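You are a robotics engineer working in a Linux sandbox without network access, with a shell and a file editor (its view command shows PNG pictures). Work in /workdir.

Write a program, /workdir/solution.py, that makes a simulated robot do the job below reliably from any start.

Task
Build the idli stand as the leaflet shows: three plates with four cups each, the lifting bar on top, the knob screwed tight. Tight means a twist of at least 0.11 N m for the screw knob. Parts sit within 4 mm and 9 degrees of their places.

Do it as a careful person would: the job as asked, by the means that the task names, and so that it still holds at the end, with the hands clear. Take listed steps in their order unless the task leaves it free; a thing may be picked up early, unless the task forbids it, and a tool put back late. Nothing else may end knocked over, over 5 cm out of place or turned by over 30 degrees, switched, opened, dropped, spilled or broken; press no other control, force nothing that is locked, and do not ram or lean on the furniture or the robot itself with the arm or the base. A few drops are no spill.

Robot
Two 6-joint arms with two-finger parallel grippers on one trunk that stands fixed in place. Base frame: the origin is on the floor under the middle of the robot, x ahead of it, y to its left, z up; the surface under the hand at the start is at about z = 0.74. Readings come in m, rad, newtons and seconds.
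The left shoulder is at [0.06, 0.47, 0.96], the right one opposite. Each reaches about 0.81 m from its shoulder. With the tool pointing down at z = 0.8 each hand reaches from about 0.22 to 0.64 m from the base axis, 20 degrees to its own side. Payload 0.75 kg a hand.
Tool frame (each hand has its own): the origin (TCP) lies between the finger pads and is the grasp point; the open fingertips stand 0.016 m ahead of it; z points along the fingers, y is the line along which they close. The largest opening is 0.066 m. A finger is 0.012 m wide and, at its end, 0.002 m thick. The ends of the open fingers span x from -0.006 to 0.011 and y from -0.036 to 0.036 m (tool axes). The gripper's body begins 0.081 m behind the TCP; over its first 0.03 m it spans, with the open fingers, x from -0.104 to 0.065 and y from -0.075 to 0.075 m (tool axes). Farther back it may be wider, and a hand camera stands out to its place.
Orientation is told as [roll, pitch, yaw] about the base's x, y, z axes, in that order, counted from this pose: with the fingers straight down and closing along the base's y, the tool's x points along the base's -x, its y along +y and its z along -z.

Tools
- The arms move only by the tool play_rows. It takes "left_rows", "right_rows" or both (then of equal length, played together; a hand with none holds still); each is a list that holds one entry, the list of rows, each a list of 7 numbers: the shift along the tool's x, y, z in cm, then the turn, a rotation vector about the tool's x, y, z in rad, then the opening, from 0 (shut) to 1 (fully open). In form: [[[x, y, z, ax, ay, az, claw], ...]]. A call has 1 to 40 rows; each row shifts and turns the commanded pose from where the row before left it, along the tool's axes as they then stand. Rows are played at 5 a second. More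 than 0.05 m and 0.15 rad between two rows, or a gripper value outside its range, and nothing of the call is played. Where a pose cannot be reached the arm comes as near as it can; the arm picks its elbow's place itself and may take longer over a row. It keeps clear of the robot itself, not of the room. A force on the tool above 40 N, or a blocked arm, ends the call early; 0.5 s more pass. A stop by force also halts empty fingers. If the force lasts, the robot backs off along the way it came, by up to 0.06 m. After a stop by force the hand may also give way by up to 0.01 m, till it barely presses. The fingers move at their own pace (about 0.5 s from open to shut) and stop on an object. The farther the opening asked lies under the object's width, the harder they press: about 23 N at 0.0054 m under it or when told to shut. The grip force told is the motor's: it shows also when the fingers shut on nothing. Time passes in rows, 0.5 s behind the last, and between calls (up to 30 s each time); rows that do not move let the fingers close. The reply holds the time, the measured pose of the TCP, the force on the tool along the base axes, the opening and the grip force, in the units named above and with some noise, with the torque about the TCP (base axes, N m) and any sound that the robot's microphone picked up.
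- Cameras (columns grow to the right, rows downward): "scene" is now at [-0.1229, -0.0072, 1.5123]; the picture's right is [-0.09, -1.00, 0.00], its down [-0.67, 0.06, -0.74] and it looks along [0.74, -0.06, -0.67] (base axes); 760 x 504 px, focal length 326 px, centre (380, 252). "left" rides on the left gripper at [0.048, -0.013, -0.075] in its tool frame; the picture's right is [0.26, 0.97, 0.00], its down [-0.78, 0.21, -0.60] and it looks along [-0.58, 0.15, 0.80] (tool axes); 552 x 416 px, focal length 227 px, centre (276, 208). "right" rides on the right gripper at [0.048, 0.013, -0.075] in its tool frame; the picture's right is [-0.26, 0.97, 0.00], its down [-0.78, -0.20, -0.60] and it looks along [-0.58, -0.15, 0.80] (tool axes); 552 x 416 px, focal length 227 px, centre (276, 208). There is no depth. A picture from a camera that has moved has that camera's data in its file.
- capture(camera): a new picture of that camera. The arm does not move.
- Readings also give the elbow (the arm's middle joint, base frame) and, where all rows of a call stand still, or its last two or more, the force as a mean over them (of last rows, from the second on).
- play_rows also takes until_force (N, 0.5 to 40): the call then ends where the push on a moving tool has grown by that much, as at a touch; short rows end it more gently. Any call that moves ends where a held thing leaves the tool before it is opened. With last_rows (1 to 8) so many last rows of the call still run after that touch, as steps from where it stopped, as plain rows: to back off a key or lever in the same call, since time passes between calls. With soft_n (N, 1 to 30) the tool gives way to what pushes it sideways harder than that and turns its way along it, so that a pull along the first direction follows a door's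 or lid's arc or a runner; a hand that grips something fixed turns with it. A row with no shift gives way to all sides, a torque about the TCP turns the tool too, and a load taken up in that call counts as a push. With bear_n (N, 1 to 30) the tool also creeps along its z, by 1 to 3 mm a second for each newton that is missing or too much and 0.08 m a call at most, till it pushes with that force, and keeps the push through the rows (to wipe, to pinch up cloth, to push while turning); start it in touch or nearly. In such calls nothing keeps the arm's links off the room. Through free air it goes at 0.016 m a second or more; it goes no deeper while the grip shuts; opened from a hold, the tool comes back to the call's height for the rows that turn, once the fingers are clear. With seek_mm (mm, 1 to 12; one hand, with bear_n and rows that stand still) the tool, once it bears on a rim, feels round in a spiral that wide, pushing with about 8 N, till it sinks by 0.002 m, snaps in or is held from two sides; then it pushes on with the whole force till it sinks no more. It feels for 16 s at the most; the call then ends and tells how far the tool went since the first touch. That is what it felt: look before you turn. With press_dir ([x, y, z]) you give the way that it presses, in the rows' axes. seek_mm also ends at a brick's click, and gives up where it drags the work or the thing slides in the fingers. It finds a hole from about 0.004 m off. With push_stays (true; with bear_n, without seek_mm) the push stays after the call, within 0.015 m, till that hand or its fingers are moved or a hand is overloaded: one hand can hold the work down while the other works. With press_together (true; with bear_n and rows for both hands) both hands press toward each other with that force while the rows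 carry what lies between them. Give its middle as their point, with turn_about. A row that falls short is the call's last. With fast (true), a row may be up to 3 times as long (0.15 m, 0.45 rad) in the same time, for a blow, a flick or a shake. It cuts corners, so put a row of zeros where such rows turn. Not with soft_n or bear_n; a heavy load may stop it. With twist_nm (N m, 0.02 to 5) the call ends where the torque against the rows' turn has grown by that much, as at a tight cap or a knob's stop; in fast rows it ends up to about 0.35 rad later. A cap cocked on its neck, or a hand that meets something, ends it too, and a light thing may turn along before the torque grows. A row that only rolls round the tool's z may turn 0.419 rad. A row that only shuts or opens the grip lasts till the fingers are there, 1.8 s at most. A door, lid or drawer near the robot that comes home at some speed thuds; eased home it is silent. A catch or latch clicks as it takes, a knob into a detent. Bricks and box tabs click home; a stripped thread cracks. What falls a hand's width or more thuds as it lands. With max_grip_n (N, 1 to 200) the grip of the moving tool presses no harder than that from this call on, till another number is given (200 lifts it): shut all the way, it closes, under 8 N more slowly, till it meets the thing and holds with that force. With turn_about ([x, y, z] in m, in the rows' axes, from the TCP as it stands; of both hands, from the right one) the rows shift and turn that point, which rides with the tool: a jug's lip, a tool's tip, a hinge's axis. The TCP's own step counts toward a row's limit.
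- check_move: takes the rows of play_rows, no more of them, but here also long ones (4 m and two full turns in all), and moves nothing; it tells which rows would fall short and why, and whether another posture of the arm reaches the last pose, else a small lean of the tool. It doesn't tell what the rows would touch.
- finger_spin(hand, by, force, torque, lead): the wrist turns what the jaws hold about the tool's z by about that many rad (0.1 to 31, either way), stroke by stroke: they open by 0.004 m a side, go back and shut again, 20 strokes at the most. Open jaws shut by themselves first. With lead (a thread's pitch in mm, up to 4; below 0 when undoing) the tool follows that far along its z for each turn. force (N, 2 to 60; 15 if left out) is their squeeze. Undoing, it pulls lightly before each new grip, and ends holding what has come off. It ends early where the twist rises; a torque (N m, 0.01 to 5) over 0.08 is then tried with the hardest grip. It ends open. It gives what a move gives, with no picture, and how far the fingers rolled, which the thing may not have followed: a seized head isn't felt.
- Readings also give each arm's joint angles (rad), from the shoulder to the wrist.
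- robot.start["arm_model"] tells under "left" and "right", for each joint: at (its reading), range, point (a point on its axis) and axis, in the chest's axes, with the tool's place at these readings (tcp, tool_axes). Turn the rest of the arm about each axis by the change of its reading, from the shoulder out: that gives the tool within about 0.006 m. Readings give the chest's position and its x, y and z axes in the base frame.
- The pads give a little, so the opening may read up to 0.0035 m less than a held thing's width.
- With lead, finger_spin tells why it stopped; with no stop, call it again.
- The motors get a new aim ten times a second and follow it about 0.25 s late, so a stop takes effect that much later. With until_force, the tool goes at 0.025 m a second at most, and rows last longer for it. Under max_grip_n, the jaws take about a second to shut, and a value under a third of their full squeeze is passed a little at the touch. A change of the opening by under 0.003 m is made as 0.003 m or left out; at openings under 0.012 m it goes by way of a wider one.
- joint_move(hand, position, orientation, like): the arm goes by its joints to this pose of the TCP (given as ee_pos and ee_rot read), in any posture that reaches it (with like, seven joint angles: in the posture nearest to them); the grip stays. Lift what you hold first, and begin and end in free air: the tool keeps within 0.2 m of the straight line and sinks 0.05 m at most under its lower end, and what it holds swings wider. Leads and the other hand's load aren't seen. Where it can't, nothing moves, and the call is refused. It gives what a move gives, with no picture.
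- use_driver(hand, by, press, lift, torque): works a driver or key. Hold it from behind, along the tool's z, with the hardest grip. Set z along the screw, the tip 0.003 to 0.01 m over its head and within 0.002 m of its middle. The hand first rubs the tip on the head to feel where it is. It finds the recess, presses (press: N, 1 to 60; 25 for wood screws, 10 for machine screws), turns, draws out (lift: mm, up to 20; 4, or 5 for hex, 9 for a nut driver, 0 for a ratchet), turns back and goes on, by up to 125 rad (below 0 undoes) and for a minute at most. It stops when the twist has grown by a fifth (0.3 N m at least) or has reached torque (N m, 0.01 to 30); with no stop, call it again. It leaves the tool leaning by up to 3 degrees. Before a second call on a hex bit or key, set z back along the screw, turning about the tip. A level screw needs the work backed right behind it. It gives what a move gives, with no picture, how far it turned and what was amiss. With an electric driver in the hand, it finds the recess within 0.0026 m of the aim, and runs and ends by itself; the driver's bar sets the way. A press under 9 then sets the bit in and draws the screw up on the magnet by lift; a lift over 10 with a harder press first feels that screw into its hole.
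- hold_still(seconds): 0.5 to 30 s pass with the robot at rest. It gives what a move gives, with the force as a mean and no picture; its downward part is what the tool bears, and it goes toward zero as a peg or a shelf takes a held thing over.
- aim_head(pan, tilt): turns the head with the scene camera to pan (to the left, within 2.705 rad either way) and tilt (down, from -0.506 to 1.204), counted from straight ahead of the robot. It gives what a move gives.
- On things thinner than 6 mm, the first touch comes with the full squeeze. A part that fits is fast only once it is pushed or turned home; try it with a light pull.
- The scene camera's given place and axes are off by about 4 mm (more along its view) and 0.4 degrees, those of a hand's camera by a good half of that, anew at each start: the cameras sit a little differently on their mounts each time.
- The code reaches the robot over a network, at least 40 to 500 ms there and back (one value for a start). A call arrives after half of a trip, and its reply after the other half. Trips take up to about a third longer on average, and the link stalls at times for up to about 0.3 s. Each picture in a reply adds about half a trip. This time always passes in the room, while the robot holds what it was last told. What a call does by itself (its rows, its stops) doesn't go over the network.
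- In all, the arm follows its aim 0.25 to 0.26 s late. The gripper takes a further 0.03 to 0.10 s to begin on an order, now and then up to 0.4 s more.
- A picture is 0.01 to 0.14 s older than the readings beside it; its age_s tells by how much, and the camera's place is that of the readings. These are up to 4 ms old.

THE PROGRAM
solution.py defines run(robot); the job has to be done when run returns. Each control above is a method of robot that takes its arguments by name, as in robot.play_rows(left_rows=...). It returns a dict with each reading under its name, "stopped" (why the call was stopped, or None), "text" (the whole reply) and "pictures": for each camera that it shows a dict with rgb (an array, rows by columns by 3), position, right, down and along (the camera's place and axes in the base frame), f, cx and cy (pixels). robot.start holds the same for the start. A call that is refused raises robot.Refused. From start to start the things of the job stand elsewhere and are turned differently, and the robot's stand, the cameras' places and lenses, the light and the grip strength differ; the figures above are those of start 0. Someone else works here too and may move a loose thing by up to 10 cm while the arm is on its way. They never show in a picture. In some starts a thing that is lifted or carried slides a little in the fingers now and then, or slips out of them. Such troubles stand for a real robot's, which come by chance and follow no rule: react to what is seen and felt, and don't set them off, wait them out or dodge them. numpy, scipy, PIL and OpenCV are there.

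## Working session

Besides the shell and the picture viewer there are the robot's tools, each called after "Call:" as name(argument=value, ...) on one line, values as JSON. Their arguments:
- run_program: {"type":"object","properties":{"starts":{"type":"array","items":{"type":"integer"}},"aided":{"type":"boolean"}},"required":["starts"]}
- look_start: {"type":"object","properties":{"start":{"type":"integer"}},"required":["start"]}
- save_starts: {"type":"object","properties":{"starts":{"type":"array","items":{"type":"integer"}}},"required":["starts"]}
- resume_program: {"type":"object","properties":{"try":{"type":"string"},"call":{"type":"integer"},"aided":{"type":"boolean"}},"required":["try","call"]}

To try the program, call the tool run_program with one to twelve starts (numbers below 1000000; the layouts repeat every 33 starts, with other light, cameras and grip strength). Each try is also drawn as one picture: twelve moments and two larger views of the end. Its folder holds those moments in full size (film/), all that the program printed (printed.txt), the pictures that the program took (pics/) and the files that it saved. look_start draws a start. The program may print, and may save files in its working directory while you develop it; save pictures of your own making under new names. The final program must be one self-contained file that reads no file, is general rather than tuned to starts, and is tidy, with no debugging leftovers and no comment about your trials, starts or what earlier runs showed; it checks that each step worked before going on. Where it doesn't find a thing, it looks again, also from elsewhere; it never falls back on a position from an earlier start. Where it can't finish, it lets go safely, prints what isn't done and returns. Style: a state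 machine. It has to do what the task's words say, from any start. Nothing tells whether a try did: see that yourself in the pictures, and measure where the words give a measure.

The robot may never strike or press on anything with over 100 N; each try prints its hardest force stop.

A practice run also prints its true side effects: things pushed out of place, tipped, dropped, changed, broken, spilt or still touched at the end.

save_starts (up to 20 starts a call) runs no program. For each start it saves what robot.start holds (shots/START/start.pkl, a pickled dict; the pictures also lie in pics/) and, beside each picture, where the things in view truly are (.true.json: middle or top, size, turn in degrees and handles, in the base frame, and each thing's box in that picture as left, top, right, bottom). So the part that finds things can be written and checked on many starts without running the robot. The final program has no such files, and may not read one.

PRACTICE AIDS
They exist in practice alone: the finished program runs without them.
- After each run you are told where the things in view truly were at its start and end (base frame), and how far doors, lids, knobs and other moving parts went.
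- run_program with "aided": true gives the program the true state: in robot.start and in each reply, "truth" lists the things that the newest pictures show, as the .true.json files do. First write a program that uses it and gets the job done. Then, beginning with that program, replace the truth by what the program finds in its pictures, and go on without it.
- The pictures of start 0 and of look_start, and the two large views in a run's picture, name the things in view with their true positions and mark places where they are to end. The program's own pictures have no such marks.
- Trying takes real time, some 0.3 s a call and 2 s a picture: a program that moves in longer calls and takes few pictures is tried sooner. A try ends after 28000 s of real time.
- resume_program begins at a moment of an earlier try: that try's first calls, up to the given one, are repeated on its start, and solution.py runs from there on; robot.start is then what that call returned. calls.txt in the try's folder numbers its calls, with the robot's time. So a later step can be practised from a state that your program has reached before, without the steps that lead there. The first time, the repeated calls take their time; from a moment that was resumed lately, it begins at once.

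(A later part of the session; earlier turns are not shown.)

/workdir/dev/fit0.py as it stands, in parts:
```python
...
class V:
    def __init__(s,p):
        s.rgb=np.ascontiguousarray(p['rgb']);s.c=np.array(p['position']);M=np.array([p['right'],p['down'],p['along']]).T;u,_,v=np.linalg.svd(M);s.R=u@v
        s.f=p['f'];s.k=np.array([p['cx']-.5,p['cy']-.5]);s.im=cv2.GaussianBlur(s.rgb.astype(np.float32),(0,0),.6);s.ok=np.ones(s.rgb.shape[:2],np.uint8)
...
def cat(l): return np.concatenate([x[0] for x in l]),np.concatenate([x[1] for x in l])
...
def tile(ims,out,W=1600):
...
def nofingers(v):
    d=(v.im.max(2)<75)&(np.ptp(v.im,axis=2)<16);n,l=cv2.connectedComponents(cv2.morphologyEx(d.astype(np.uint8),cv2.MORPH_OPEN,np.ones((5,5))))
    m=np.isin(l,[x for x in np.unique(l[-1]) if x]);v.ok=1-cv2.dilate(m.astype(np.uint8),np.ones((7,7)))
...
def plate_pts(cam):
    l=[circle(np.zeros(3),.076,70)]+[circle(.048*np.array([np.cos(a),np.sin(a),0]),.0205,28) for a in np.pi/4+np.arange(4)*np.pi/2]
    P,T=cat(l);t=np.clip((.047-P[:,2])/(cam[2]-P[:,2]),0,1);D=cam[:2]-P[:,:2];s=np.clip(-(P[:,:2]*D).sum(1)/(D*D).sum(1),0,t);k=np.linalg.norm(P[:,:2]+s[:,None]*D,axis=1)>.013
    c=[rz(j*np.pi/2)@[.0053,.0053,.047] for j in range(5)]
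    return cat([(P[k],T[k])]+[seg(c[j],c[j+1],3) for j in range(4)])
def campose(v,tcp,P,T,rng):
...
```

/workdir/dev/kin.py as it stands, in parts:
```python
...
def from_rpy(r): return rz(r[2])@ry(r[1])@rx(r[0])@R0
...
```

View /workdir/runs/009_start4/film.png

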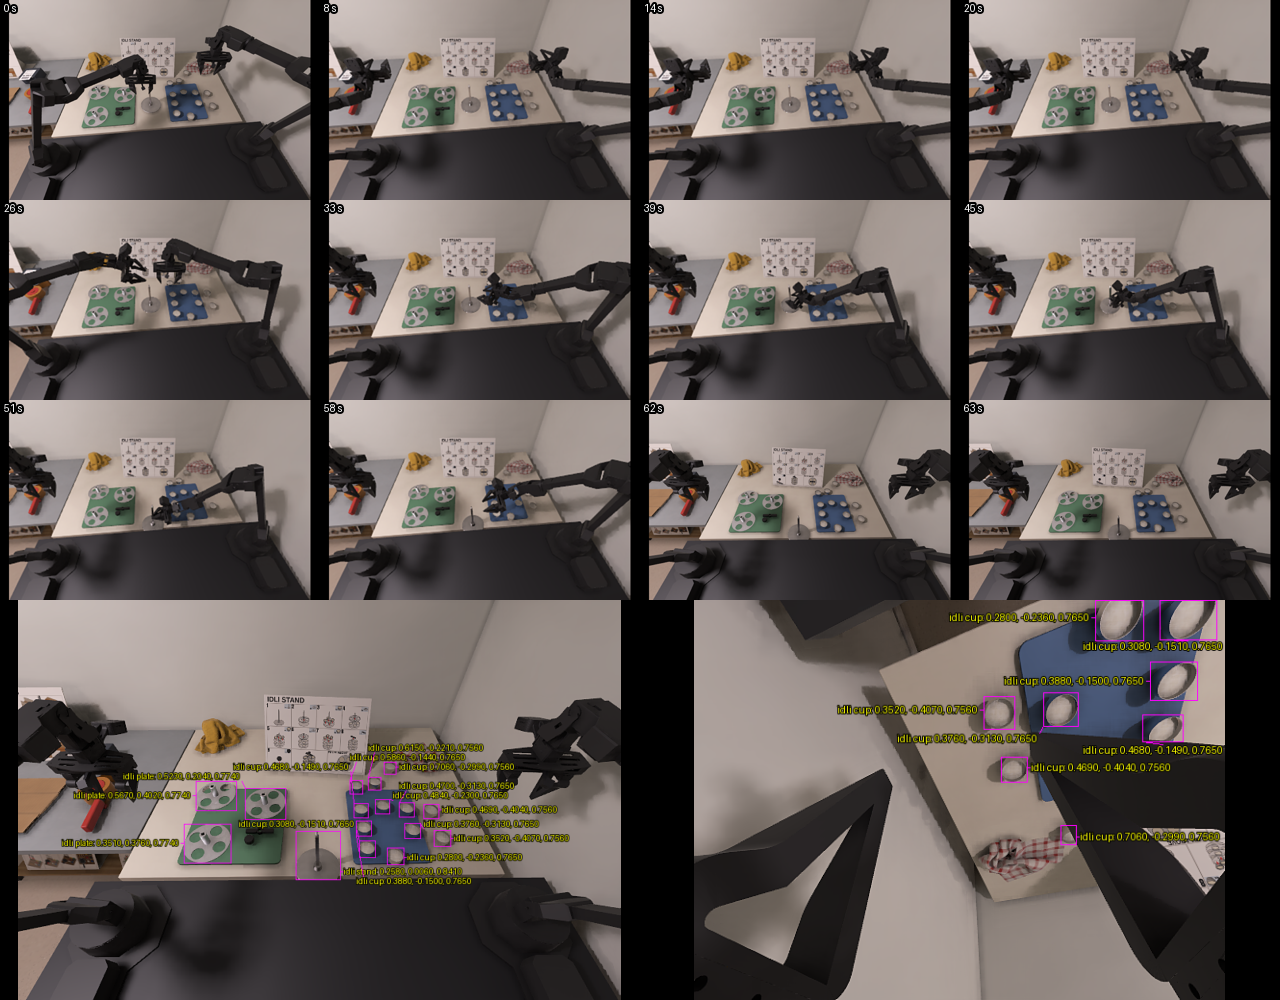

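```bash
cd /workdir && grep -E "ROWS|mean" runs/009_start4/printed.txt | grep -v left_ | cut -c1-170 | head -8; python - <<'E'
import pickle,numpy as np,cv2
L=pickle.load(open('runs/009_start4/log.pkl','rb'))
for i,l in enumerate(L): 
    if l['cam']!='scene': print(i,l['cam'],l['tag'],l['read'][l['cam']+'_finger_gap'],[(t['centre'],t['yaw'],t['tilt']) for t in l['truth'] if 'stand' in t['name']] if i>9 else '')
def im(i,g=.6): return (255*(L[i]['pic']['rgb'][::-1,::-1,::-1]/255.)**g).astype(np.uint8)
ims=[im(i) for i in (1,2,6,8,9,10,11,12,13,14,17,18)]
cv2.imwrite('tmp/a.png',np.vstack([np.hstack(ims[i:i+3]) for i in range(0,12,3)]))
E
```

```text
ROWS right 37.5 [0.4126, 0.0076, 0.8226] [0.009, -1.033, 0.927] F [-2.7, -4.0, 1.6] T [0.12, -0.09, 0.03] gap 0.066 0.0 None
right_mean force: [-2.57, -3.69, 1.8]
ROWS right 41.0 [0.4186, 0.0043, 0.8217] [-0.032, -1.03, 0.963] F [-2.2, -7.9, 4.0] T [-0.22, -0.23, 0.08] gap 0.0133 31.5 None
ROWS right 43.0 [0.4118, 0.0016, 0.8286] [-0.014, -0.955, 0.948] F [3.3, 4.0, -12.9] T [0.01, -0.14, 0.09] gap 0.0097 31.9 None
right_mean force: [3.15, 3.64, -13.08]
ROWS right 48.3 [0.2826, -0.0149, 0.8414] [0.049, -0.976, 1.496] F [3.9, 4.6, -12.9] T [-0.19, -0.14, -0.1] gap 0.0097 32.0 None
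ROWS right 51.4 [0.2802, -0.0081, 0.8287] [-0.032, -1.042, 1.586] F [-5.7, 0.7, 5.5] T [-0.2, -0.41, 0.04] gap 0.0099 32.1 None
right_mean force: [-4.89, 0.36, 4.68]
0 left gap 0.066 
1 left gap 0.033 
2 left gap 0.0 
3 left gap 0.066 
4 right gap 0.066 
5 right gap 0.033 
6 right gap 0.0 
7 right gap 0.066 
8 left side 0.066 
9 left front 0.066 
10 right post 0.066 [([0.417, 0.012, 0.841], 171.0, 0)]
11 right post 0.066 [([0.417, 0.012, 0.841], 171.0, 0)]
12 right post 0.066 [([0.417, 0.012, 0.841], 171.0, 0)]
13 right post 0.066 [([0.417, 0.012, 0.841], 171.0, 0)]
14 right held 0.0133 [([0.413, 0.015, 0.841], 171.0, 0)]
15 right held 0.0097 [([0.406, 0.011, 0.846], 142.0, 4)]
16 right held 0.0097 [([0.264, -0.005, 0.855], 178.0, 6)]
17 right post 0.0657 [([0.258, 0.006, 0.841], -180.0, 0)]
18 right post 0.0657 [([0.258, 0.006, 0.841], -180.0, 0)]
```

View /workdir/tmp/a.png

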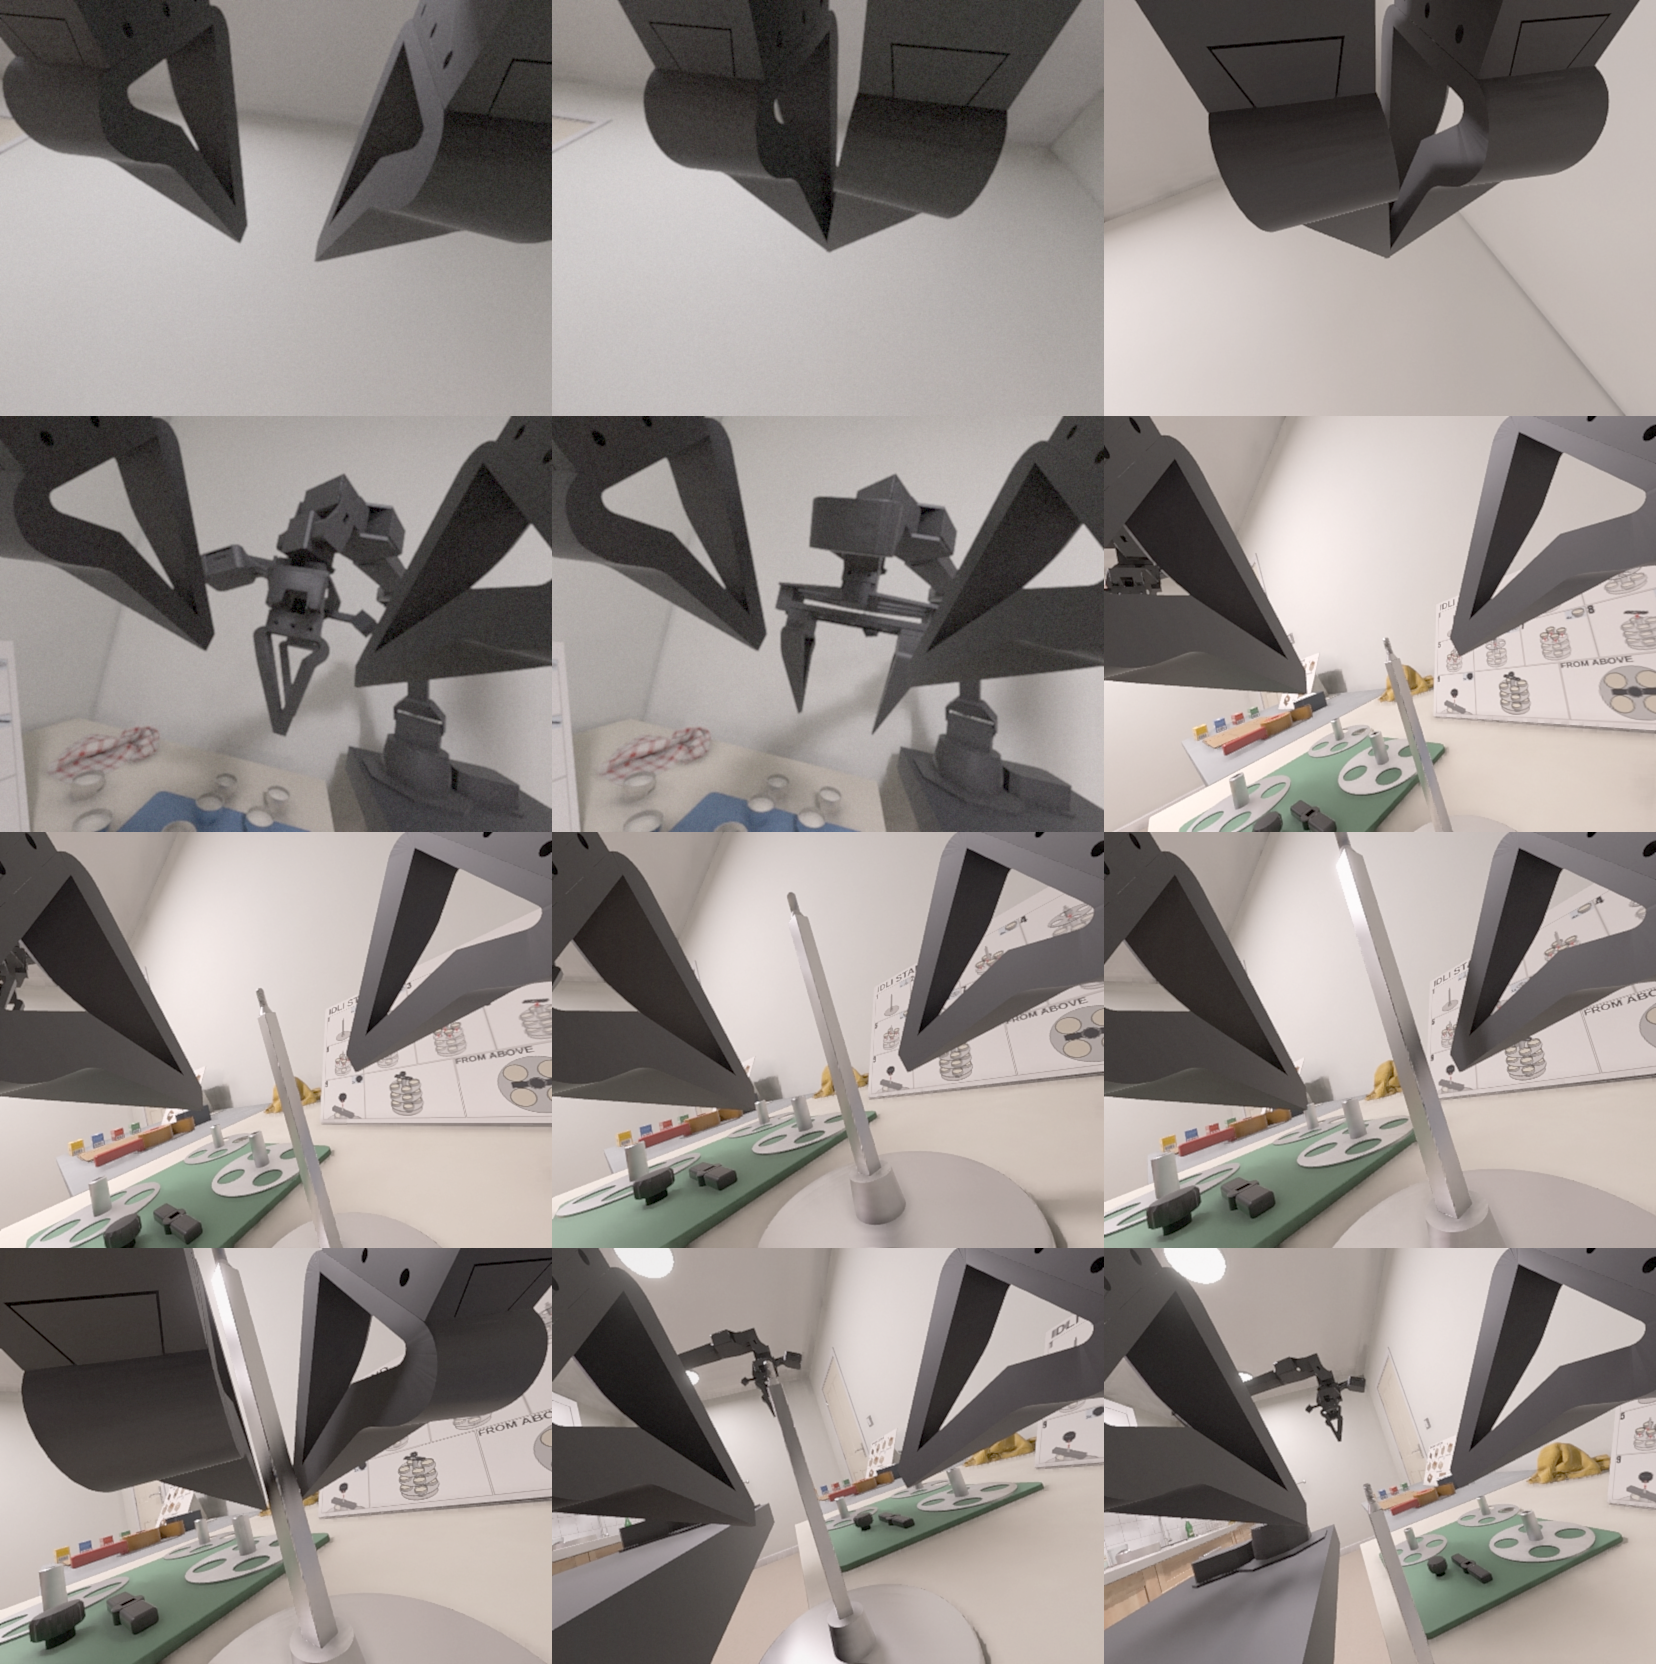

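```bash
cd /workdir
cat > tmp/fing.py <<'E'
import sys;sys.path[:0]=['dev']
from fit0 import *
from scipy.optimize import minimize
L=pickle.load(open('runs/009_start4/log.pkl','rb'));D=[]
for i in (0,1,2,4,5,6):
    l=L[i];h=l['cam'];v=V(l['pic']);R=from_rpy(l['read'][h+'_ee_rot']);p=np.array(l['read'][h+'_ee_pos'])
    g=v.im.max(2);m=(g<.55*np.median(g[:120])).astype(np.uint8);cs,_=cv2.findContours(m,cv2.RETR_EXTERNAL,cv2.CHAIN_APPROX_NONE);M=np.zeros_like(m);cv2.drawContours(M,[c for c in cs if c[:,0,1].max()>410],-1,1,-1)
    D.append((h,v,((v.c-p)@R,R.T@v.R),l['read'][h+'_finger_gap'],M))
    if i in(0,4): print(np.round(D[-1][2][0]*1e3,2),np.round(D[-1][2][1].T,4))
def hulls(x):
    t0,t1,tz,ty,b0,b1,bz,yi,yo,cx,cz,cr,k1,kz,kyi,kyo=x[:16]
    tip=[[a,y,tz] for a in(t0,t1) for y in(ty,ty+2)];a=np.arange(12)*np.pi/6
    return [np.array(tip+[[b0,y,bz] for y in(yi,yo)]+[[k1,y,kz] for y in(kyi,kyo)]+[[b1,y,bz] for y in (yi,yo)]),np.array([[cx+cr*np.cos(t),y,cz+cr*np.sin(t)] for t in a for y in(yi,yo)]),np.array([[a,y,z] for a in(b0,b1) for y in(yi,yo) for z in(bz,-81)])]
def mask(x,d):
    h,v,(c,R),gap,M=d;c=c+x[16+3*(h=='right'):][:3]*1e-3;m=np.zeros((416,552),np.uint8)
    for s in(1,-1):
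        for H in hulls(x):
            X=((H*1e-3+[0,gap/2,0])*[1,s,1]-c)@R;uv=X[:,:2]/np.maximum(X[:,2:],.004)*v.f+v.k;cv2.fillConvexPoly(m,cv2.convexHull((uv*16).astype(np.int32)),1,shift=4)
    return m
x=np.array([-6,6,16,0,-20,20,-60,3,22,22,-50,8,20,-30,2,14,0,0,0,0,0,0.]);rng=np.random.default_rng(0);C=np.diag(np.r_[1,1,.01,.01,[3]*12,[1]*6]**2.)
def cost(x): return sum((mask(x,d)!=d[4]).sum() for d in D)+60*(x[16:]**2).sum()+3000*((x[2]-16)**2+x[3]**2)
for it in range(70):
    X=rng.multivariate_normal(x,C,120);c=np.array([cost(y) for y in X]);b=X[np.argsort(c)[:20]];C=.75*C+.25*(b-x).T@(b-x)/20;x=b.mean(0)
print(cost(x),np.round(x,1))
ims=[]
for d in D:
    im=(255*(d[1].rgb[:,:,::-1]/255.)**.6).astype(np.uint8);cv2.drawContours(im,cv2.findContours(mask(x,d),cv2.RETR_LIST,1)[0],-1,(0,0,255),1);ims.append(im[::-1,::-1][:290])
tile(ims,'tmp/a.png',1700)
E
time python tmp/fing.py
```

```text
[ 47.38 -12.52 -74.77] [[ 0.2553  0.9669  0.001 ]
 [-0.7753  0.2054 -0.5973]
 [-0.5777  0.1517  0.802 ]]
[ 47.58  12.88 -74.94] [[-0.2561  0.9666 -0.001 ]
 [-0.7754 -0.2061 -0.5969]
 [-0.5772 -0.1521  0.8023]]
27532.58598722499 [ -1.2   7.1  16.   -0.  -26.7  19.1 -61.3   6.9  25.6  17.1 -50.6   9.9  19.4 -37.3  -0.   21.9   2.3   1.7  -0.5  -1.4   0.5   1.3]
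real	0m22.560s
user	0m22.507s
sys	0m0.103s
```

View /workdir/tmp/a.png

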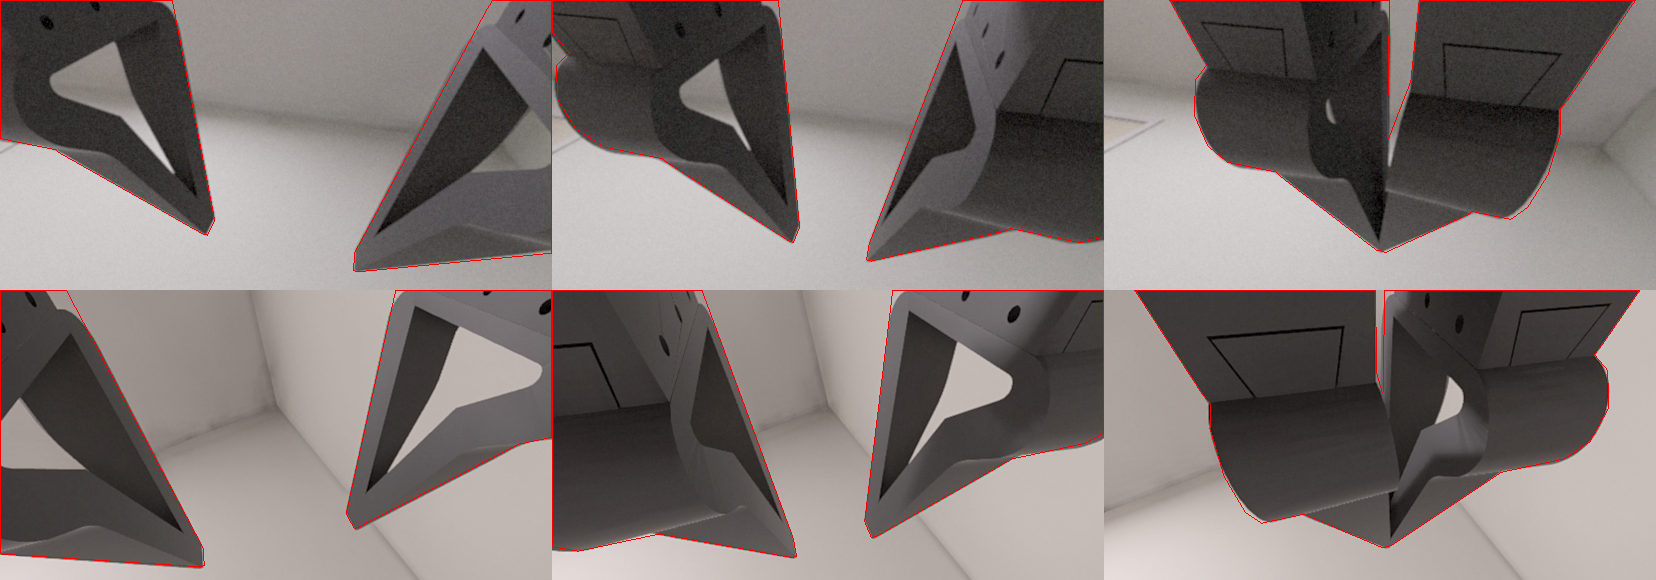

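```bash
mkdir -p /workdir/src && cd /workdir && cat > src/a_base.py <<'E'
"""Builds the idli stand: three plates with four cups each, the lifting bar and the knob.

The parts are found by fitting their outlines to the pictures.  The same fits calibrate the arms, whose
readings are some degrees off.  A state machine (Job) takes the leaflet's steps in order and looks at the
result of each before it goes on.
"""
import cv2
import numpy as np
from scipy.spatial.transform import Rotation

MM = 1e-3
DEG = np.pi / 180
UP = np.array([0., 0., 1.])
TABLE = 0.74
MAT = TABLE + 9 * MM


# ---------------------------------------------------------------- geometry

def unit(v):
    return v / np.maximum(np.linalg.norm(v, axis=-1, keepdims=True), 1e-12)


def wrap(angle, period=2 * np.pi):
    return (angle + period / 2) % period - period / 2


def toward(heading):
    return np.array([np.cos(heading), np.sin(heading), 0.])


def bearing(v):
    return np.arctan2(v[1], v[0])


def skew(v):
    return np.array([[0, -v[2], v[1]], [v[2], 0, -v[0]], [-v[1], v[0], 0]])


def turn(vector):
    return cv2.Rodrigues(np.array(vector, float))[0]


def turn_vector(R):
    return Rotation.from_matrix(R).as_rotvec()


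def ry(angle):
    c, s = np.cos(angle), np.sin(angle)
    return np.array([[c, 0, s], [0, 1, 0], [-s, 0, c]])


def rz(angle):
    c, s = np.cos(angle), np.sin(angle)
    return np.array([[c, -s, 0], [s, c, 0], [0, 0, 1]])


class Pose:
    """A place p with axes R."""

    def __init__(self, p=(0, 0, 0), R=np.eye(3)):
        self.p, self.R = np.array(p, float), R

    def __matmul__(self, other):
        return Pose(self.p + self.R @ other.p, self.R @ other.R)

    def __add__(self, shift):
        return Pose(self.p + shift, self.R)

    def __sub__(self, other):
        """The shift and the turn (six numbers, outer axes) that lead from other to this pose."""
        return np.r_[self.p - other.p, turn_vector(self.R @ other.R.T)]

    def moved(self, twist):
        return Pose(self.p + twist[:3], turn(twist[3:]) @ self.R)

    def inverse(self):
        return Pose(-self.p @ self.R, self.R.T)

    def outer(self, points):
        return self.p + np.asarray(points) @ self.R.T

    def inner(self, points):
        return (points - self.p) @ self.R

    @property
    def axis(self):
        return self.R[:, 2]

    @property
    def yaw(self):
        return bearing(self.R[:, 0])

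    @property
    def tilt(self):
        return np.arccos(np.clip(self.R[2, 2], -1, 1))


def carried(origin, point):
    """Matrix that restates a twist about origin as a twist about point."""
    matrix = np.eye(6)
    matrix[:3, 3:] = -skew(point - origin)
    return matrix


def both(R):
    return np.kron(np.eye(2), R)


# ---------------------------------------------------------------- kinematics

DOWN = np.diag([-1., 1., -1.])
LOWER = np.array([-3.054, -1.815, 0.035, -3.054, -1.832, -3.054])
UPPER = np.array([3.054, 1.221, 3.106, 3.054, 2.199, 3.054])
UPPER_ARM, FOREARM, HAND = np.array([0.05955, 0, 0.3]), 0.3, 0.2


def tool_axes(heading, lean):
    """Axes of a tool that closes level and whose fingers lean from straight down toward a heading."""
    return rz(heading) @ ry(-lean) @ DOWN


class Chain:
    """The joints of one arm."""

    def __init__(self, side):
        self.sign = 1 if side == 'right' else -1
        self.shoulder = np.array([0.06, -0.47 * self.sign, 0.96])

    def links(self, q):
        """The tool's pose, a point on each joint's axis, and those axes."""
        s = self.sign
        upper = rz(s * q[0]) @ ry(q[1])
        lower = upper @ ry(q[2])
        rolled = lower @ rz(s * q[3])
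        tool = rolled @ ry(q[4]) @ rz(s * q[5])
        elbow = self.shoulder + upper @ UPPER_ARM
        wrist = elbow + FOREARM * lower[:, 2]
        points = np.array([self.shoulder, self.shoulder, elbow, wrist, wrist, wrist])
        axes = np.array([s * UP, upper[:, 1], upper[:, 1], s * lower[:, 2], rolled[:, 1], s * tool[:, 2]])
        return Pose(wrist + HAND * tool[:, 2], tool), points, axes

    def pose(self, q):
        return self.links(q)[0]

    def jacobian(self, q):
        tool, points, axes = self.links(q)
        return np.r_[np.cross(axes, tool.p - points).T, axes.T]

    def torques(self, q, load):
        """The torques that the links' weight and a load (kg) in the hand put on the joints."""
        tool, points, axes = self.links(q)
        centres = np.array([(points[0] + points[2]) / 2, (points[2] + points[3]) / 2,
                            points[3] + 0.09 * tool.axis, tool.p])
        borne = np.array([1.0, 0.9, 0.9, load]) * (np.array([1, 2, 5, 5]) >= np.arange(6)[:, None])
        moments = borne @ centres - borne.sum(1)[:, None] * points
        return 9.81 * (axes[:, 1] * moments[:, 0] - axes[:, 0] * moments[:, 1])

    def solve(self, pose, near):
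        """The joint angles nearest to near that give this pose, or None."""
        s, length = self.sign, np.linalg.norm(UPPER_ARM)
        w = pose.p - HAND * pose.axis - self.shoulder
        cosine = (w @ w - length ** 2 - FOREARM ** 2) / (2 * length * FOREARM)
        if abs(cosine) > 1:
            return None
        bend, crank = np.arccos(cosine), np.arctan2(UPPER_ARM[0], UPPER_ARM[2])
        shoulder = (np.arctan2(np.hypot(w[0], w[1]), w[2]) - crank
                    - np.arctan2(FOREARM * np.sin(bend), length + FOREARM * cosine))
        M = (rz(bearing(w)) @ ry(shoulder + bend + crank)).T @ pose.R
        options = [np.array([s * bearing(w), shoulder, bend + crank, s * np.arctan2(k * M[1, 2], k * M[0, 2]),
                             k * np.arccos(np.clip(M[2, 2], -1, 1)), s * np.arctan2(k * M[2, 1], -k * M[2, 0])])
                   for k in (1, -1)]
        q = min(options, key=lambda option: np.abs(wrap(option - near)).sum())
        return q if (q > LOWER).all() and (q < UPPER).all() else None


# A finger as three convex pieces (mm, tool axes, y counted outward from the half opening).
FINGER = [MM * np.array(piece) for piece in (
    [[x, y, 16] for x in (-1.5, 7.5) for y in (0, 2)] + [[19.5, y, -37] for y in (3, 22)]
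    + [[x, y, -61] for x in (-27, 19) for y in (7, 26)],
    [[17 + 10 * np.cos(a), y, -50.5 + 10 * np.sin(a)] for a in np.arange(8) * np.pi / 4 for y in (6, 26)],
    [[x, y, z] for x in (-27, 19) for y in (7, 26) for z in (-61, -81)])]


def fingers(gap):
    return [(piece + [0, gap / 2, 0]) * [1, side, 1] for piece in FINGER for side in (1, -1)]

E
cat > src/b_shapes.py <<'E'

# ---------------------------------------------------------------- the parts' shapes

def cylinders(pose, solids):
    """Rows of middle, axis, radius and half height for solids given as x, y, radius, bottom, top."""
    middles = pose.outer(np.c_[solids[:, :2], solids[:, 3:].mean(1)])
    return np.c_[middles, np.tile(pose.axis, (len(solids), 1)), solids[:, 2], (solids[:, 4] - solids[:, 3]) / 2]


def split(points, solids):
    """Each point's height along each cylinder and its offset across it."""
    offsets = points[:, None] - solids[:, :3]
    heights = (offsets * solids[:, 3:6]).sum(2)
    return heights, offsets - heights[..., None] * solids[:, 3:6]


def hidden(points, eye, solids, skin):
    """Tells which points are hidden from the eye by cylinders made smaller by skin."""
    (h0, r0), (h1, r1) = split(points, solids), split(eye[None], solids)
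    half, rise, run = solids[:, 7] - skin, h1 - h0 + 1e-12, r1 - r0
    a, b = (-half - h0) / rise, (half - h0) / rise
    enter, leave = np.maximum(np.minimum(a, b), 0), np.minimum(np.maximum(a, b), 1)
    nearest = np.clip(-(r0 * run).sum(2) / ((run * run).sum(2) + 1e-12), enter, leave)
    inside = np.linalg.norm(r0 + nearest[..., None] * run, axis=2) < solids[:, 6] - skin
    return (inside & (enter < leave)).any(1)


def clearance(points, solids):
    """Each point's distance from the nearest cylinder, below zero inside."""
    heights, across = split(points, solids)
    a, b = np.linalg.norm(across, axis=2) - solids[:, 6], np.abs(heights) - solids[:, 7]
    return (np.hypot(np.maximum(a, 0), np.maximum(b, 0)) + np.minimum(np.maximum(a, b), 0)).min(1)


def ring(radius, z, count, weight=1., x=0., y=0.):
    """Rows of point, tangent and weight along a level circle (mm)."""
    a = (np.arange(count) + 0.5) * 2 * np.pi / count
    return np.c_[x + radius * np.cos(a), y + radius * np.sin(a), z + 0 * a, -np.sin(a), np.cos(a), 0 * a, weight + 0 * a]


def line(start, end, count, weight=1.):
    span = np.subtract(end, start)
    points = start + (np.arange(count)[:, None] + 0.5) / count * span
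    return np.c_[points, np.tile([*unit(span), weight], (count, 1))]


def square(half, z, count, weight=1.):
    corners = [rz(k * np.pi / 2) @ [half, half, z] for k in range(5)]
    return np.concatenate([line(a, b, count, weight) for a, b in zip(corners, corners[1:])])


class Shape:
    """A kind of part, in mm, with the origin under its middle.

    edges are fixed curves; cones (bottom radius, bottom, top radius, top, points, weight) and boxes (middle,
    half sizes, point spacing, weight of inner edges) add the edges that depend on the point of view; solids
    (x, y, radius, bottom, top) hide edges and have to be kept clear of; period is the turn after which the
    part looks the same, 0 for a round one.
    """

    def __init__(self, name, period, mass, edges, solids, cones=(), boxes=()):
        self.name, self.period, self.mass = name, period, mass
        self.edges, self.cones, self.boxes = np.concatenate(edges), cones, boxes
        self.solids = MM * np.array(solids, float)
        self.height = self.solids[:, 4].max()
        self.radius = (np.hypot(*self.solids[:, :2].T) + self.solids[:, 2]).max()

    def flanks(self, eye):
        for r0, z0, r1, z1, count, weight in self.cones:
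            level = r0 + (r1 - r0) * (eye[2] - z0) / (z1 - z0)
            if abs(level) < np.hypot(eye[0], eye[1]):
                for side in (1, -1):
                    out = toward(bearing(eye) + side * np.arccos(level / np.hypot(eye[0], eye[1])))
                    yield line(r0 * out + z0 * UP, r1 * out + z1 * UP, count, weight)

    def box_edges(self, eye):
        for middle, half, spacing, inner in self.boxes:
            for along in range(3):
                a, b, span = (along + 1) % 3, (along + 2) % 3, np.eye(3)[along] * (half[along] - 1)
                for i, j in ((1, 1), (1, -1), (-1, 1), (-1, -1)):
                    faces = int(i * (eye[a] - middle[a]) > half[a]) + int(j * (eye[b] - middle[b]) > half[b])
                    count = int(2 * half[along] / spacing)
                    if faces and count:
                        centre = middle + i * half[a] * np.eye(3)[a] + j * half[b] * np.eye(3)[b]
                        yield line(centre - span, centre + span, count, 1. if faces == 1 else inner)

    def outline(self, pose, eye):
        """Points, tangents and weights of the edges that the part at this pose shows to the eye."""
        local = pose.inner(eye)
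        rows = np.concatenate([self.edges, *self.flanks(local / MM), *self.box_edges(local / MM)])
        rows = rows[~hidden(MM * rows[:, :3], local, cylinders(Pose(), self.solids), 0.4 * MM)]
        return pose.outer(MM * rows[:, :3]), rows[:, 3:6] @ pose.R.T, rows[:, 6]


HOLES = [48 * toward(np.pi / 4 + k * np.pi / 2) for k in range(4)]

PLATE = Shape('plate', np.pi / 2, 0.2,
              [ring(76, 3, 72), square(5.3, 50, 2), ring(11, 50, 14, 0.5)]
              + [ring(20.5, 3, 24, 1, x, y) for x, y, _ in HOLES],
              [(0, 0, 76, 0, 3), (0, 0, 11, 2, 50)], cones=[(11, 5, 11, 48, 8, 1)])
CUP = Shape('cup', 0, 0.04, [ring(24.3, 32, 48), ring(24.5, 17, 36, 0.5), ring(14.5, 0, 20, 0.3)],
            [(0, 0, 24.5, 17, 32), (0, 0, 17, 8, 18), (0, 0, 14.5, 0, 9)],
            cones=[(24.5, 17, 24.5, 32, 5, 1), (14.5, 0, 20, 17, 5, 0.7)])
STAND = Shape('stand', np.pi / 2, 0.9, [ring(70, 4, 72), ring(11, 25, 16, 0.5), ring(11, 7, 16, 0.5)],
              [(0, 0, 70, 0, 7), (0, 0, 11, 6, 25), (0, 0, 5.2, 24, 180), (0, 0, 3, 179, 202)],
              cones=[(11, 8, 11, 24, 4, 0.7), (3, 188, 3, 199, 4, 1)], boxes=[((0, 0, 103), (5, 5, 77), 6, 0.6)])
BAR = Shape('bar', np.pi, 0.03, [ring(11, 12, 16, 0.5), square(5.3, 12, 3)],
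            [(0, 0, 11, 0, 12)] + [(x, 0, 8, 1, 11) for x in (-42, -30, -18, 18, 30, 42)],
            boxes=[((x, 0, 6), (19, 8.5, 5.5), 4, 0.1) for x in (-30.5, 30.5)])
KNOB = Shape('knob', 0, 0.02, [ring(13.5, 26, 28, 0.6), ring(16.5, 11, 28, 0.7), ring(8, 0, 14, 0.5)],
             [(0, 0, 16.5, 11, 22), (0, 0, 13.5, 21, 26), (0, 0, 8, 0, 12)],
             cones=[(16.5, 11, 16.5, 22, 4, 1), (16.5, 22, 13.5, 26, 2, 1), (8, 0, 8, 11, 3, 1)])

E
cat > src/c_vision.py <<'E'

# ---------------------------------------------------------------- pictures

def sample(image, pixels):
    """Interpolated values of an image at an array (rows, columns, 2) of places, zero outside."""
    pixels = np.clip(pixels, -9, 9999).astype(np.float32)
    return np.concatenate([cv2.remap(image, pixels[k:k + 30000], None, cv2.INTER_LINEAR)
                           for k in range(0, len(pixels), 30000)])


def picture_pose(picture):
    u, _, v = np.linalg.svd(np.array([picture['right'], picture['down'], picture['along']]).T)
    return Pose(picture['position'], u @ v)


class Fit:
    """A part's pose in one picture: how well it fits, and the equations rows @ twist = values that it gives."""

    def __init__(self, pose, quality=0., share=0., rows=None, values=None):
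        self.pose, self.quality, self.share, self.rows, self.values = pose, quality, share, rows, values


class View:
    """A picture, with the best known pose of its camera."""

    def __init__(self, picture, camera):
        self.camera, self.pose = camera, camera.pose()
        self.focal, self.centre = picture['f'], np.array([picture['cx'], picture['cy']]) - 0.5
        image = np.asarray(picture['rgb'], np.float32)
        self.image = cv2.GaussianBlur(image * (180 / np.percentile(image, 80)), (0, 0), 0.7)
        self.free = np.ones(image.shape[:2], np.float32)
        for piece in camera.blinds():
            pixels = cv2.convexHull(self.project(piece).astype(np.int32))
            cv2.fillConvexPoly(self.free, pixels, 0)
            cv2.polylines(self.free, [pixels], True, 0, 13)
        gx, gy = cv2.Sobel(self.image, -1, 1, 0) / 8, cv2.Sobel(self.image, -1, 0, 1) / 8
        tensor = cv2.GaussianBlur(np.dstack([(gx * gx).sum(2), (gy * gy).sum(2), (gx * gy).sum(2)]), (0, 0), 0.6)
        energy = tensor[..., 0] + tensor[..., 1]
        self.noise = np.sqrt(np.percentile(energy, 35))
        strength = self.free / (energy + (1.2 + 2 * self.noise) ** 2)
        directions = np.dstack([tensor[..., 0] - tensor[..., 1], 2 * tensor[..., 2]]) * strength[..., None]
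        self.directions = {0: directions.astype(np.float32)}

    def project(self, points):
        local = self.pose.inner(points)
        return local[..., :2] / np.maximum(local[..., 2:], 0.004) * self.focal + self.centre

    def slopes(self, points, origin):
        """How the points' pixels move with a twist about origin: an array (point, 2, 6)."""
        local = self.pose.inner(points)
        depth = np.maximum(local[:, 2], 0.004)[:, None, None]
        shift = (self.pose.R.T[:2] - local[:, :2, None] / depth * self.pose.axis) * self.focal / depth
        return np.concatenate([shift, np.cross((points - origin)[:, None], shift)], axis=2)

    def visible(self, shape, pose, solids):
        """Points, pixels, normals and weights of the part's edges in sight, and their share of all its edges."""
        points, tangents, weights = shape.outline(pose, self.pose.p)
        pixels = self.project(points)
        keep = (sample(self.free, pixels[None])[0] > 0.99) & (self.pose.inner(points)[:, 2] > 0.02)
        if keep.any() and len(solids):
            keep[keep] = ~hidden(points[keep], self.pose.p, solids, -0.5 * MM)
        along = unit(self.project(points + 1e-4 * tangents) - pixels)
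        return points[keep], pixels[keep], along[keep, ::-1] * [1, -1], weights[keep], weights @ keep / weights.sum()

    def agreement(self, pixels, normals, weights, blur=0):
        """For each set of pixels: 1 where all lie on edges across their normals, 0 on none."""
        if blur not in self.directions:
            self.directions[blur] = cv2.GaussianBlur(self.directions[0], (0, 0), blur)
        doubled = np.c_[normals[:, 0] ** 2 - normals[:, 1] ** 2, 2 * normals[:, 0] * normals[:, 1]]
        return np.einsum('spk,pk->s', sample(self.directions[blur], pixels), doubled * weights[:, None]) / weights.sum()

    def edges(self, pixels, normals, reach):
        """The offset of the likeliest edge along each normal, and how far to trust it."""
        steps = np.arange(-reach - 1, reach + 1.01, 0.5)
        path = pixels[:, None] + steps[:, None] * normals[:, None]
        profile = sample(self.image, path)
        slope = np.linalg.norm(profile[:, 2:] - profile[:, :-2], axis=2)
        peaks = (slope[:, 1:-1] > slope[:, :-2]) & (slope[:, 1:-1] >= slope[:, 2:])
        merit = peaks * np.minimum(slope[:, 1:-1], 25) * np.exp(-(steps[2:-2] / reach) ** 2)
        best, every = merit.argmax(1), np.arange(len(pixels))
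        a, b, c = (slope[every, best + k] for k in range(3))
        offsets = steps[best + 2] + 0.25 * (a - c) / np.minimum(a - 2 * b + c, -1e-6)
        trust = np.clip((b - 1.5 * self.noise) / (2 + 3 * self.noise), 0, 1) * (merit.max(1) > 0)
        return np.clip(offsets, -reach, reach), trust * (sample(self.free, path).min(1) > 0.99)

    def refine(self, shape, pose, doubt, solids, reaches=(3, 2, 2, 1.5, 1.5)):
        """Draws the outline onto the picture's edges; doubt is the covariance of the pose that it starts from."""
        start, firmness = pose, np.linalg.inv(doubt)
        for reach in reaches:
            points, pixels, normals, weights, share = self.visible(shape, pose, solids)
            if len(points) < 10:
                return Fit(pose)
            offsets, trust = self.edges(pixels, normals, reach)
            rows = np.einsum('pk,pkj->pj', normals, self.slopes(points, pose.p))
            span = np.linalg.norm(np.ptp(pixels, axis=0))
            trust *= weights * min(1, span / len(points), 60 / len(points)) / 0.45 ** 2
            pull, step = firmness @ (start - pose), np.zeros(6)
            for softness in (reach, 0.5 * reach, 0.35 * reach):
                w = trust / (1 + ((offsets - rows @ step) / softness) ** 2) ** 2
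                information, drive = rows.T @ (w[:, None] * rows), rows.T @ (w * offsets)
                step = np.linalg.solve(information + firmness, drive + pull)
            pose = pose.moved(step)
        quality = self.agreement((pixels + self.slopes(points, pose.p) @ step)[None], normals, weights)[0]
        return Fit(pose, quality, share, np.sqrt(w)[:, None] * rows, np.sqrt(w) * (offsets - rows @ step))

    def best_shift(self, pixels, normals, weights, slopes, doubt):
        """The change of some unknowns, drawn from doubt, that lays the pixels best onto edges."""
        random, mean, spread = np.random.default_rng(0), np.zeros(len(doubt)), doubt
        for count in (1500, 400, 300, 300):
            tried = random.multivariate_normal(mean, spread, count, check_valid='ignore')
            moves = np.tensordot(tried, slopes, (1, 2))
            blur = 3 if moves.std(0).mean() > 4 else 1.5
            scores = self.agreement(pixels + moves, normals, weights, blur)
            best = tried[np.argsort(-scores)[:12]]
            near = best[np.argsort(np.abs(np.tensordot(best - best[0], slopes, (1, 2))).mean((1, 2)))[:8]]
            mean, spread = near[:4].mean(0), 1.5 * np.cov(near.T) + 0.005 * doubt
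        return mean

    def locate(self, shape, pose, doubt, solids, enough=0.6):
        """The best fit of a part that is expected at pose."""
        fit = self.refine(shape, pose, doubt, solids)
        points, pixels, normals, weights, _ = self.visible(shape, pose, solids)
        if len(points) < 10:
            return fit
        slopes = self.slopes(points, pose.p)
        scatter = np.sqrt(np.einsum('pki,ij,pkj->p', slopes, doubt, slopes).mean())
        if fit.quality > enough and scatter < 5:
            return fit
        found = pose.moved(self.best_shift(pixels, normals, weights, slopes, doubt))
        return max(fit, self.refine(shape, found, doubt, solids), key=lambda f: f.quality)

    def scan(self, shape, poses, half, solids, count):
        """The likeliest places of a part within half (m) to each side of any of the poses, best first."""
        found = []
        for pose in poses:
            points, pixels, normals, weights, share = self.visible(shape, pose, solids[:0])
            if share < 0.2:
                continue
            step = max(2 * MM, 1.3 * np.linalg.norm(pose.p - self.pose.p) / self.focal)
            ticks = np.arange(-half, half + step, step)
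            shifts = np.stack(np.meshgrid(ticks, ticks, [0]), -1).reshape(-1, 3)
            scores = share ** 0.5 * self.agreement(self.project(points + shifts[:, None]), normals, weights, 1)
            grid = scores.reshape(len(ticks), -1).astype(np.float32)
            peaks = np.flatnonzero(grid == cv2.dilate(grid, np.ones((7, 7))))
            found += [(scores[k], pose + shifts[k]) for k in peaks[np.argsort(-scores[peaks])[:4]]]
        best = []
        for score, pose in sorted(found, key=lambda item: -item[0]):
            middle = pose.outer(shape.height / 2 * UP)
            if len(solids) and clearance(middle[None], solids)[0] < min(shape.radius, 0.015):
                continue
            if sum(np.linalg.norm(pose.p - other.p) < 0.02 for other in best) < 2:
                best.append(pose)
            if len(best) == count:
                break
        return best

E
cat > tmp/dims.py <<'E'
# rough triangulation helper: camera poses of run 005 from the plates
import sys;sys.path[:0]=['dev']
from fit0 import *
L=pickle.load(open('runs/005_start0/log.pkl','rb'));PL=[t for t in L[0]['truth'] if t['name']=='idli plate'];rng=np.random.default_rng(0);out={}
for i in range(11):
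    l=L[i];v=V(l['pic']);nofingers(v);tcp=np.array(l['read']['left_ee_pos']);PT=[]
    for t in PL:
        C=np.array([*t['centre'][:2],.752]);R=rz(np.radians(t['yaw']));P,T=plate_pts((v.c-C)@R);PT.append((C+P@R.T,T@R.T))
    x,s,q,rms,pose,uv=campose(v,tcp,*cat(PT),rng);print(i,np.round(x[:3]*1e3,1),np.round(np.degrees(x[3:]),1),np.round(s[:3]*1e3,1),round(q,2));out[i]=pose
E
python tmp/dims.py
```

```text
0 [-2.8 -0.5  1.5] [-2.9 -0.8  2.3] [0.1 0.2 0.2] 0.96
1 [-3.2 -1.5  0.7] [-2.7 -0.8  2. ] [0.1 0.1 0.2] 0.98
2 [-3.1  1.   3.4] [-3.3 -0.5  1.8] [0.2 0.2 0.2] 0.95
3 [-3.7 -0.9  1.1] [-2.6 -0.7  2.2] [0.3 0.4 0.4] 0.91
4 [-4.4 -2.4 -1.5] [-2.4 -0.8  2.2] [0.1 0.2 0.1] 0.97
5 [-7.3 12.8 16.4] [0.6 2.6 3.2] [0.7 1.  0.6] 0.61
6 [-4.1 -0.9  1.6] [-2.9 -0.3  2.5] [0.2 0.4 0.2] 0.92
7 [ 4.9 17.3 -3. ] [-1.8 -2.8  0.4] [0.5 0.5 0.3] 0.63
8 [0.6 8.9 3.4] [-2.2 -0.4  2.5] [0.4 0.4 0.4] 0.99
9 [ -8.9   3.2 -10.4] [ 2.4 -2.9  9.9] [7.3 1.6 0.9] 0.35
10 [9.9 2.4 4.5] [-0.5  8.3  7.8] [2.2 2.9 5. ] 0.2
```

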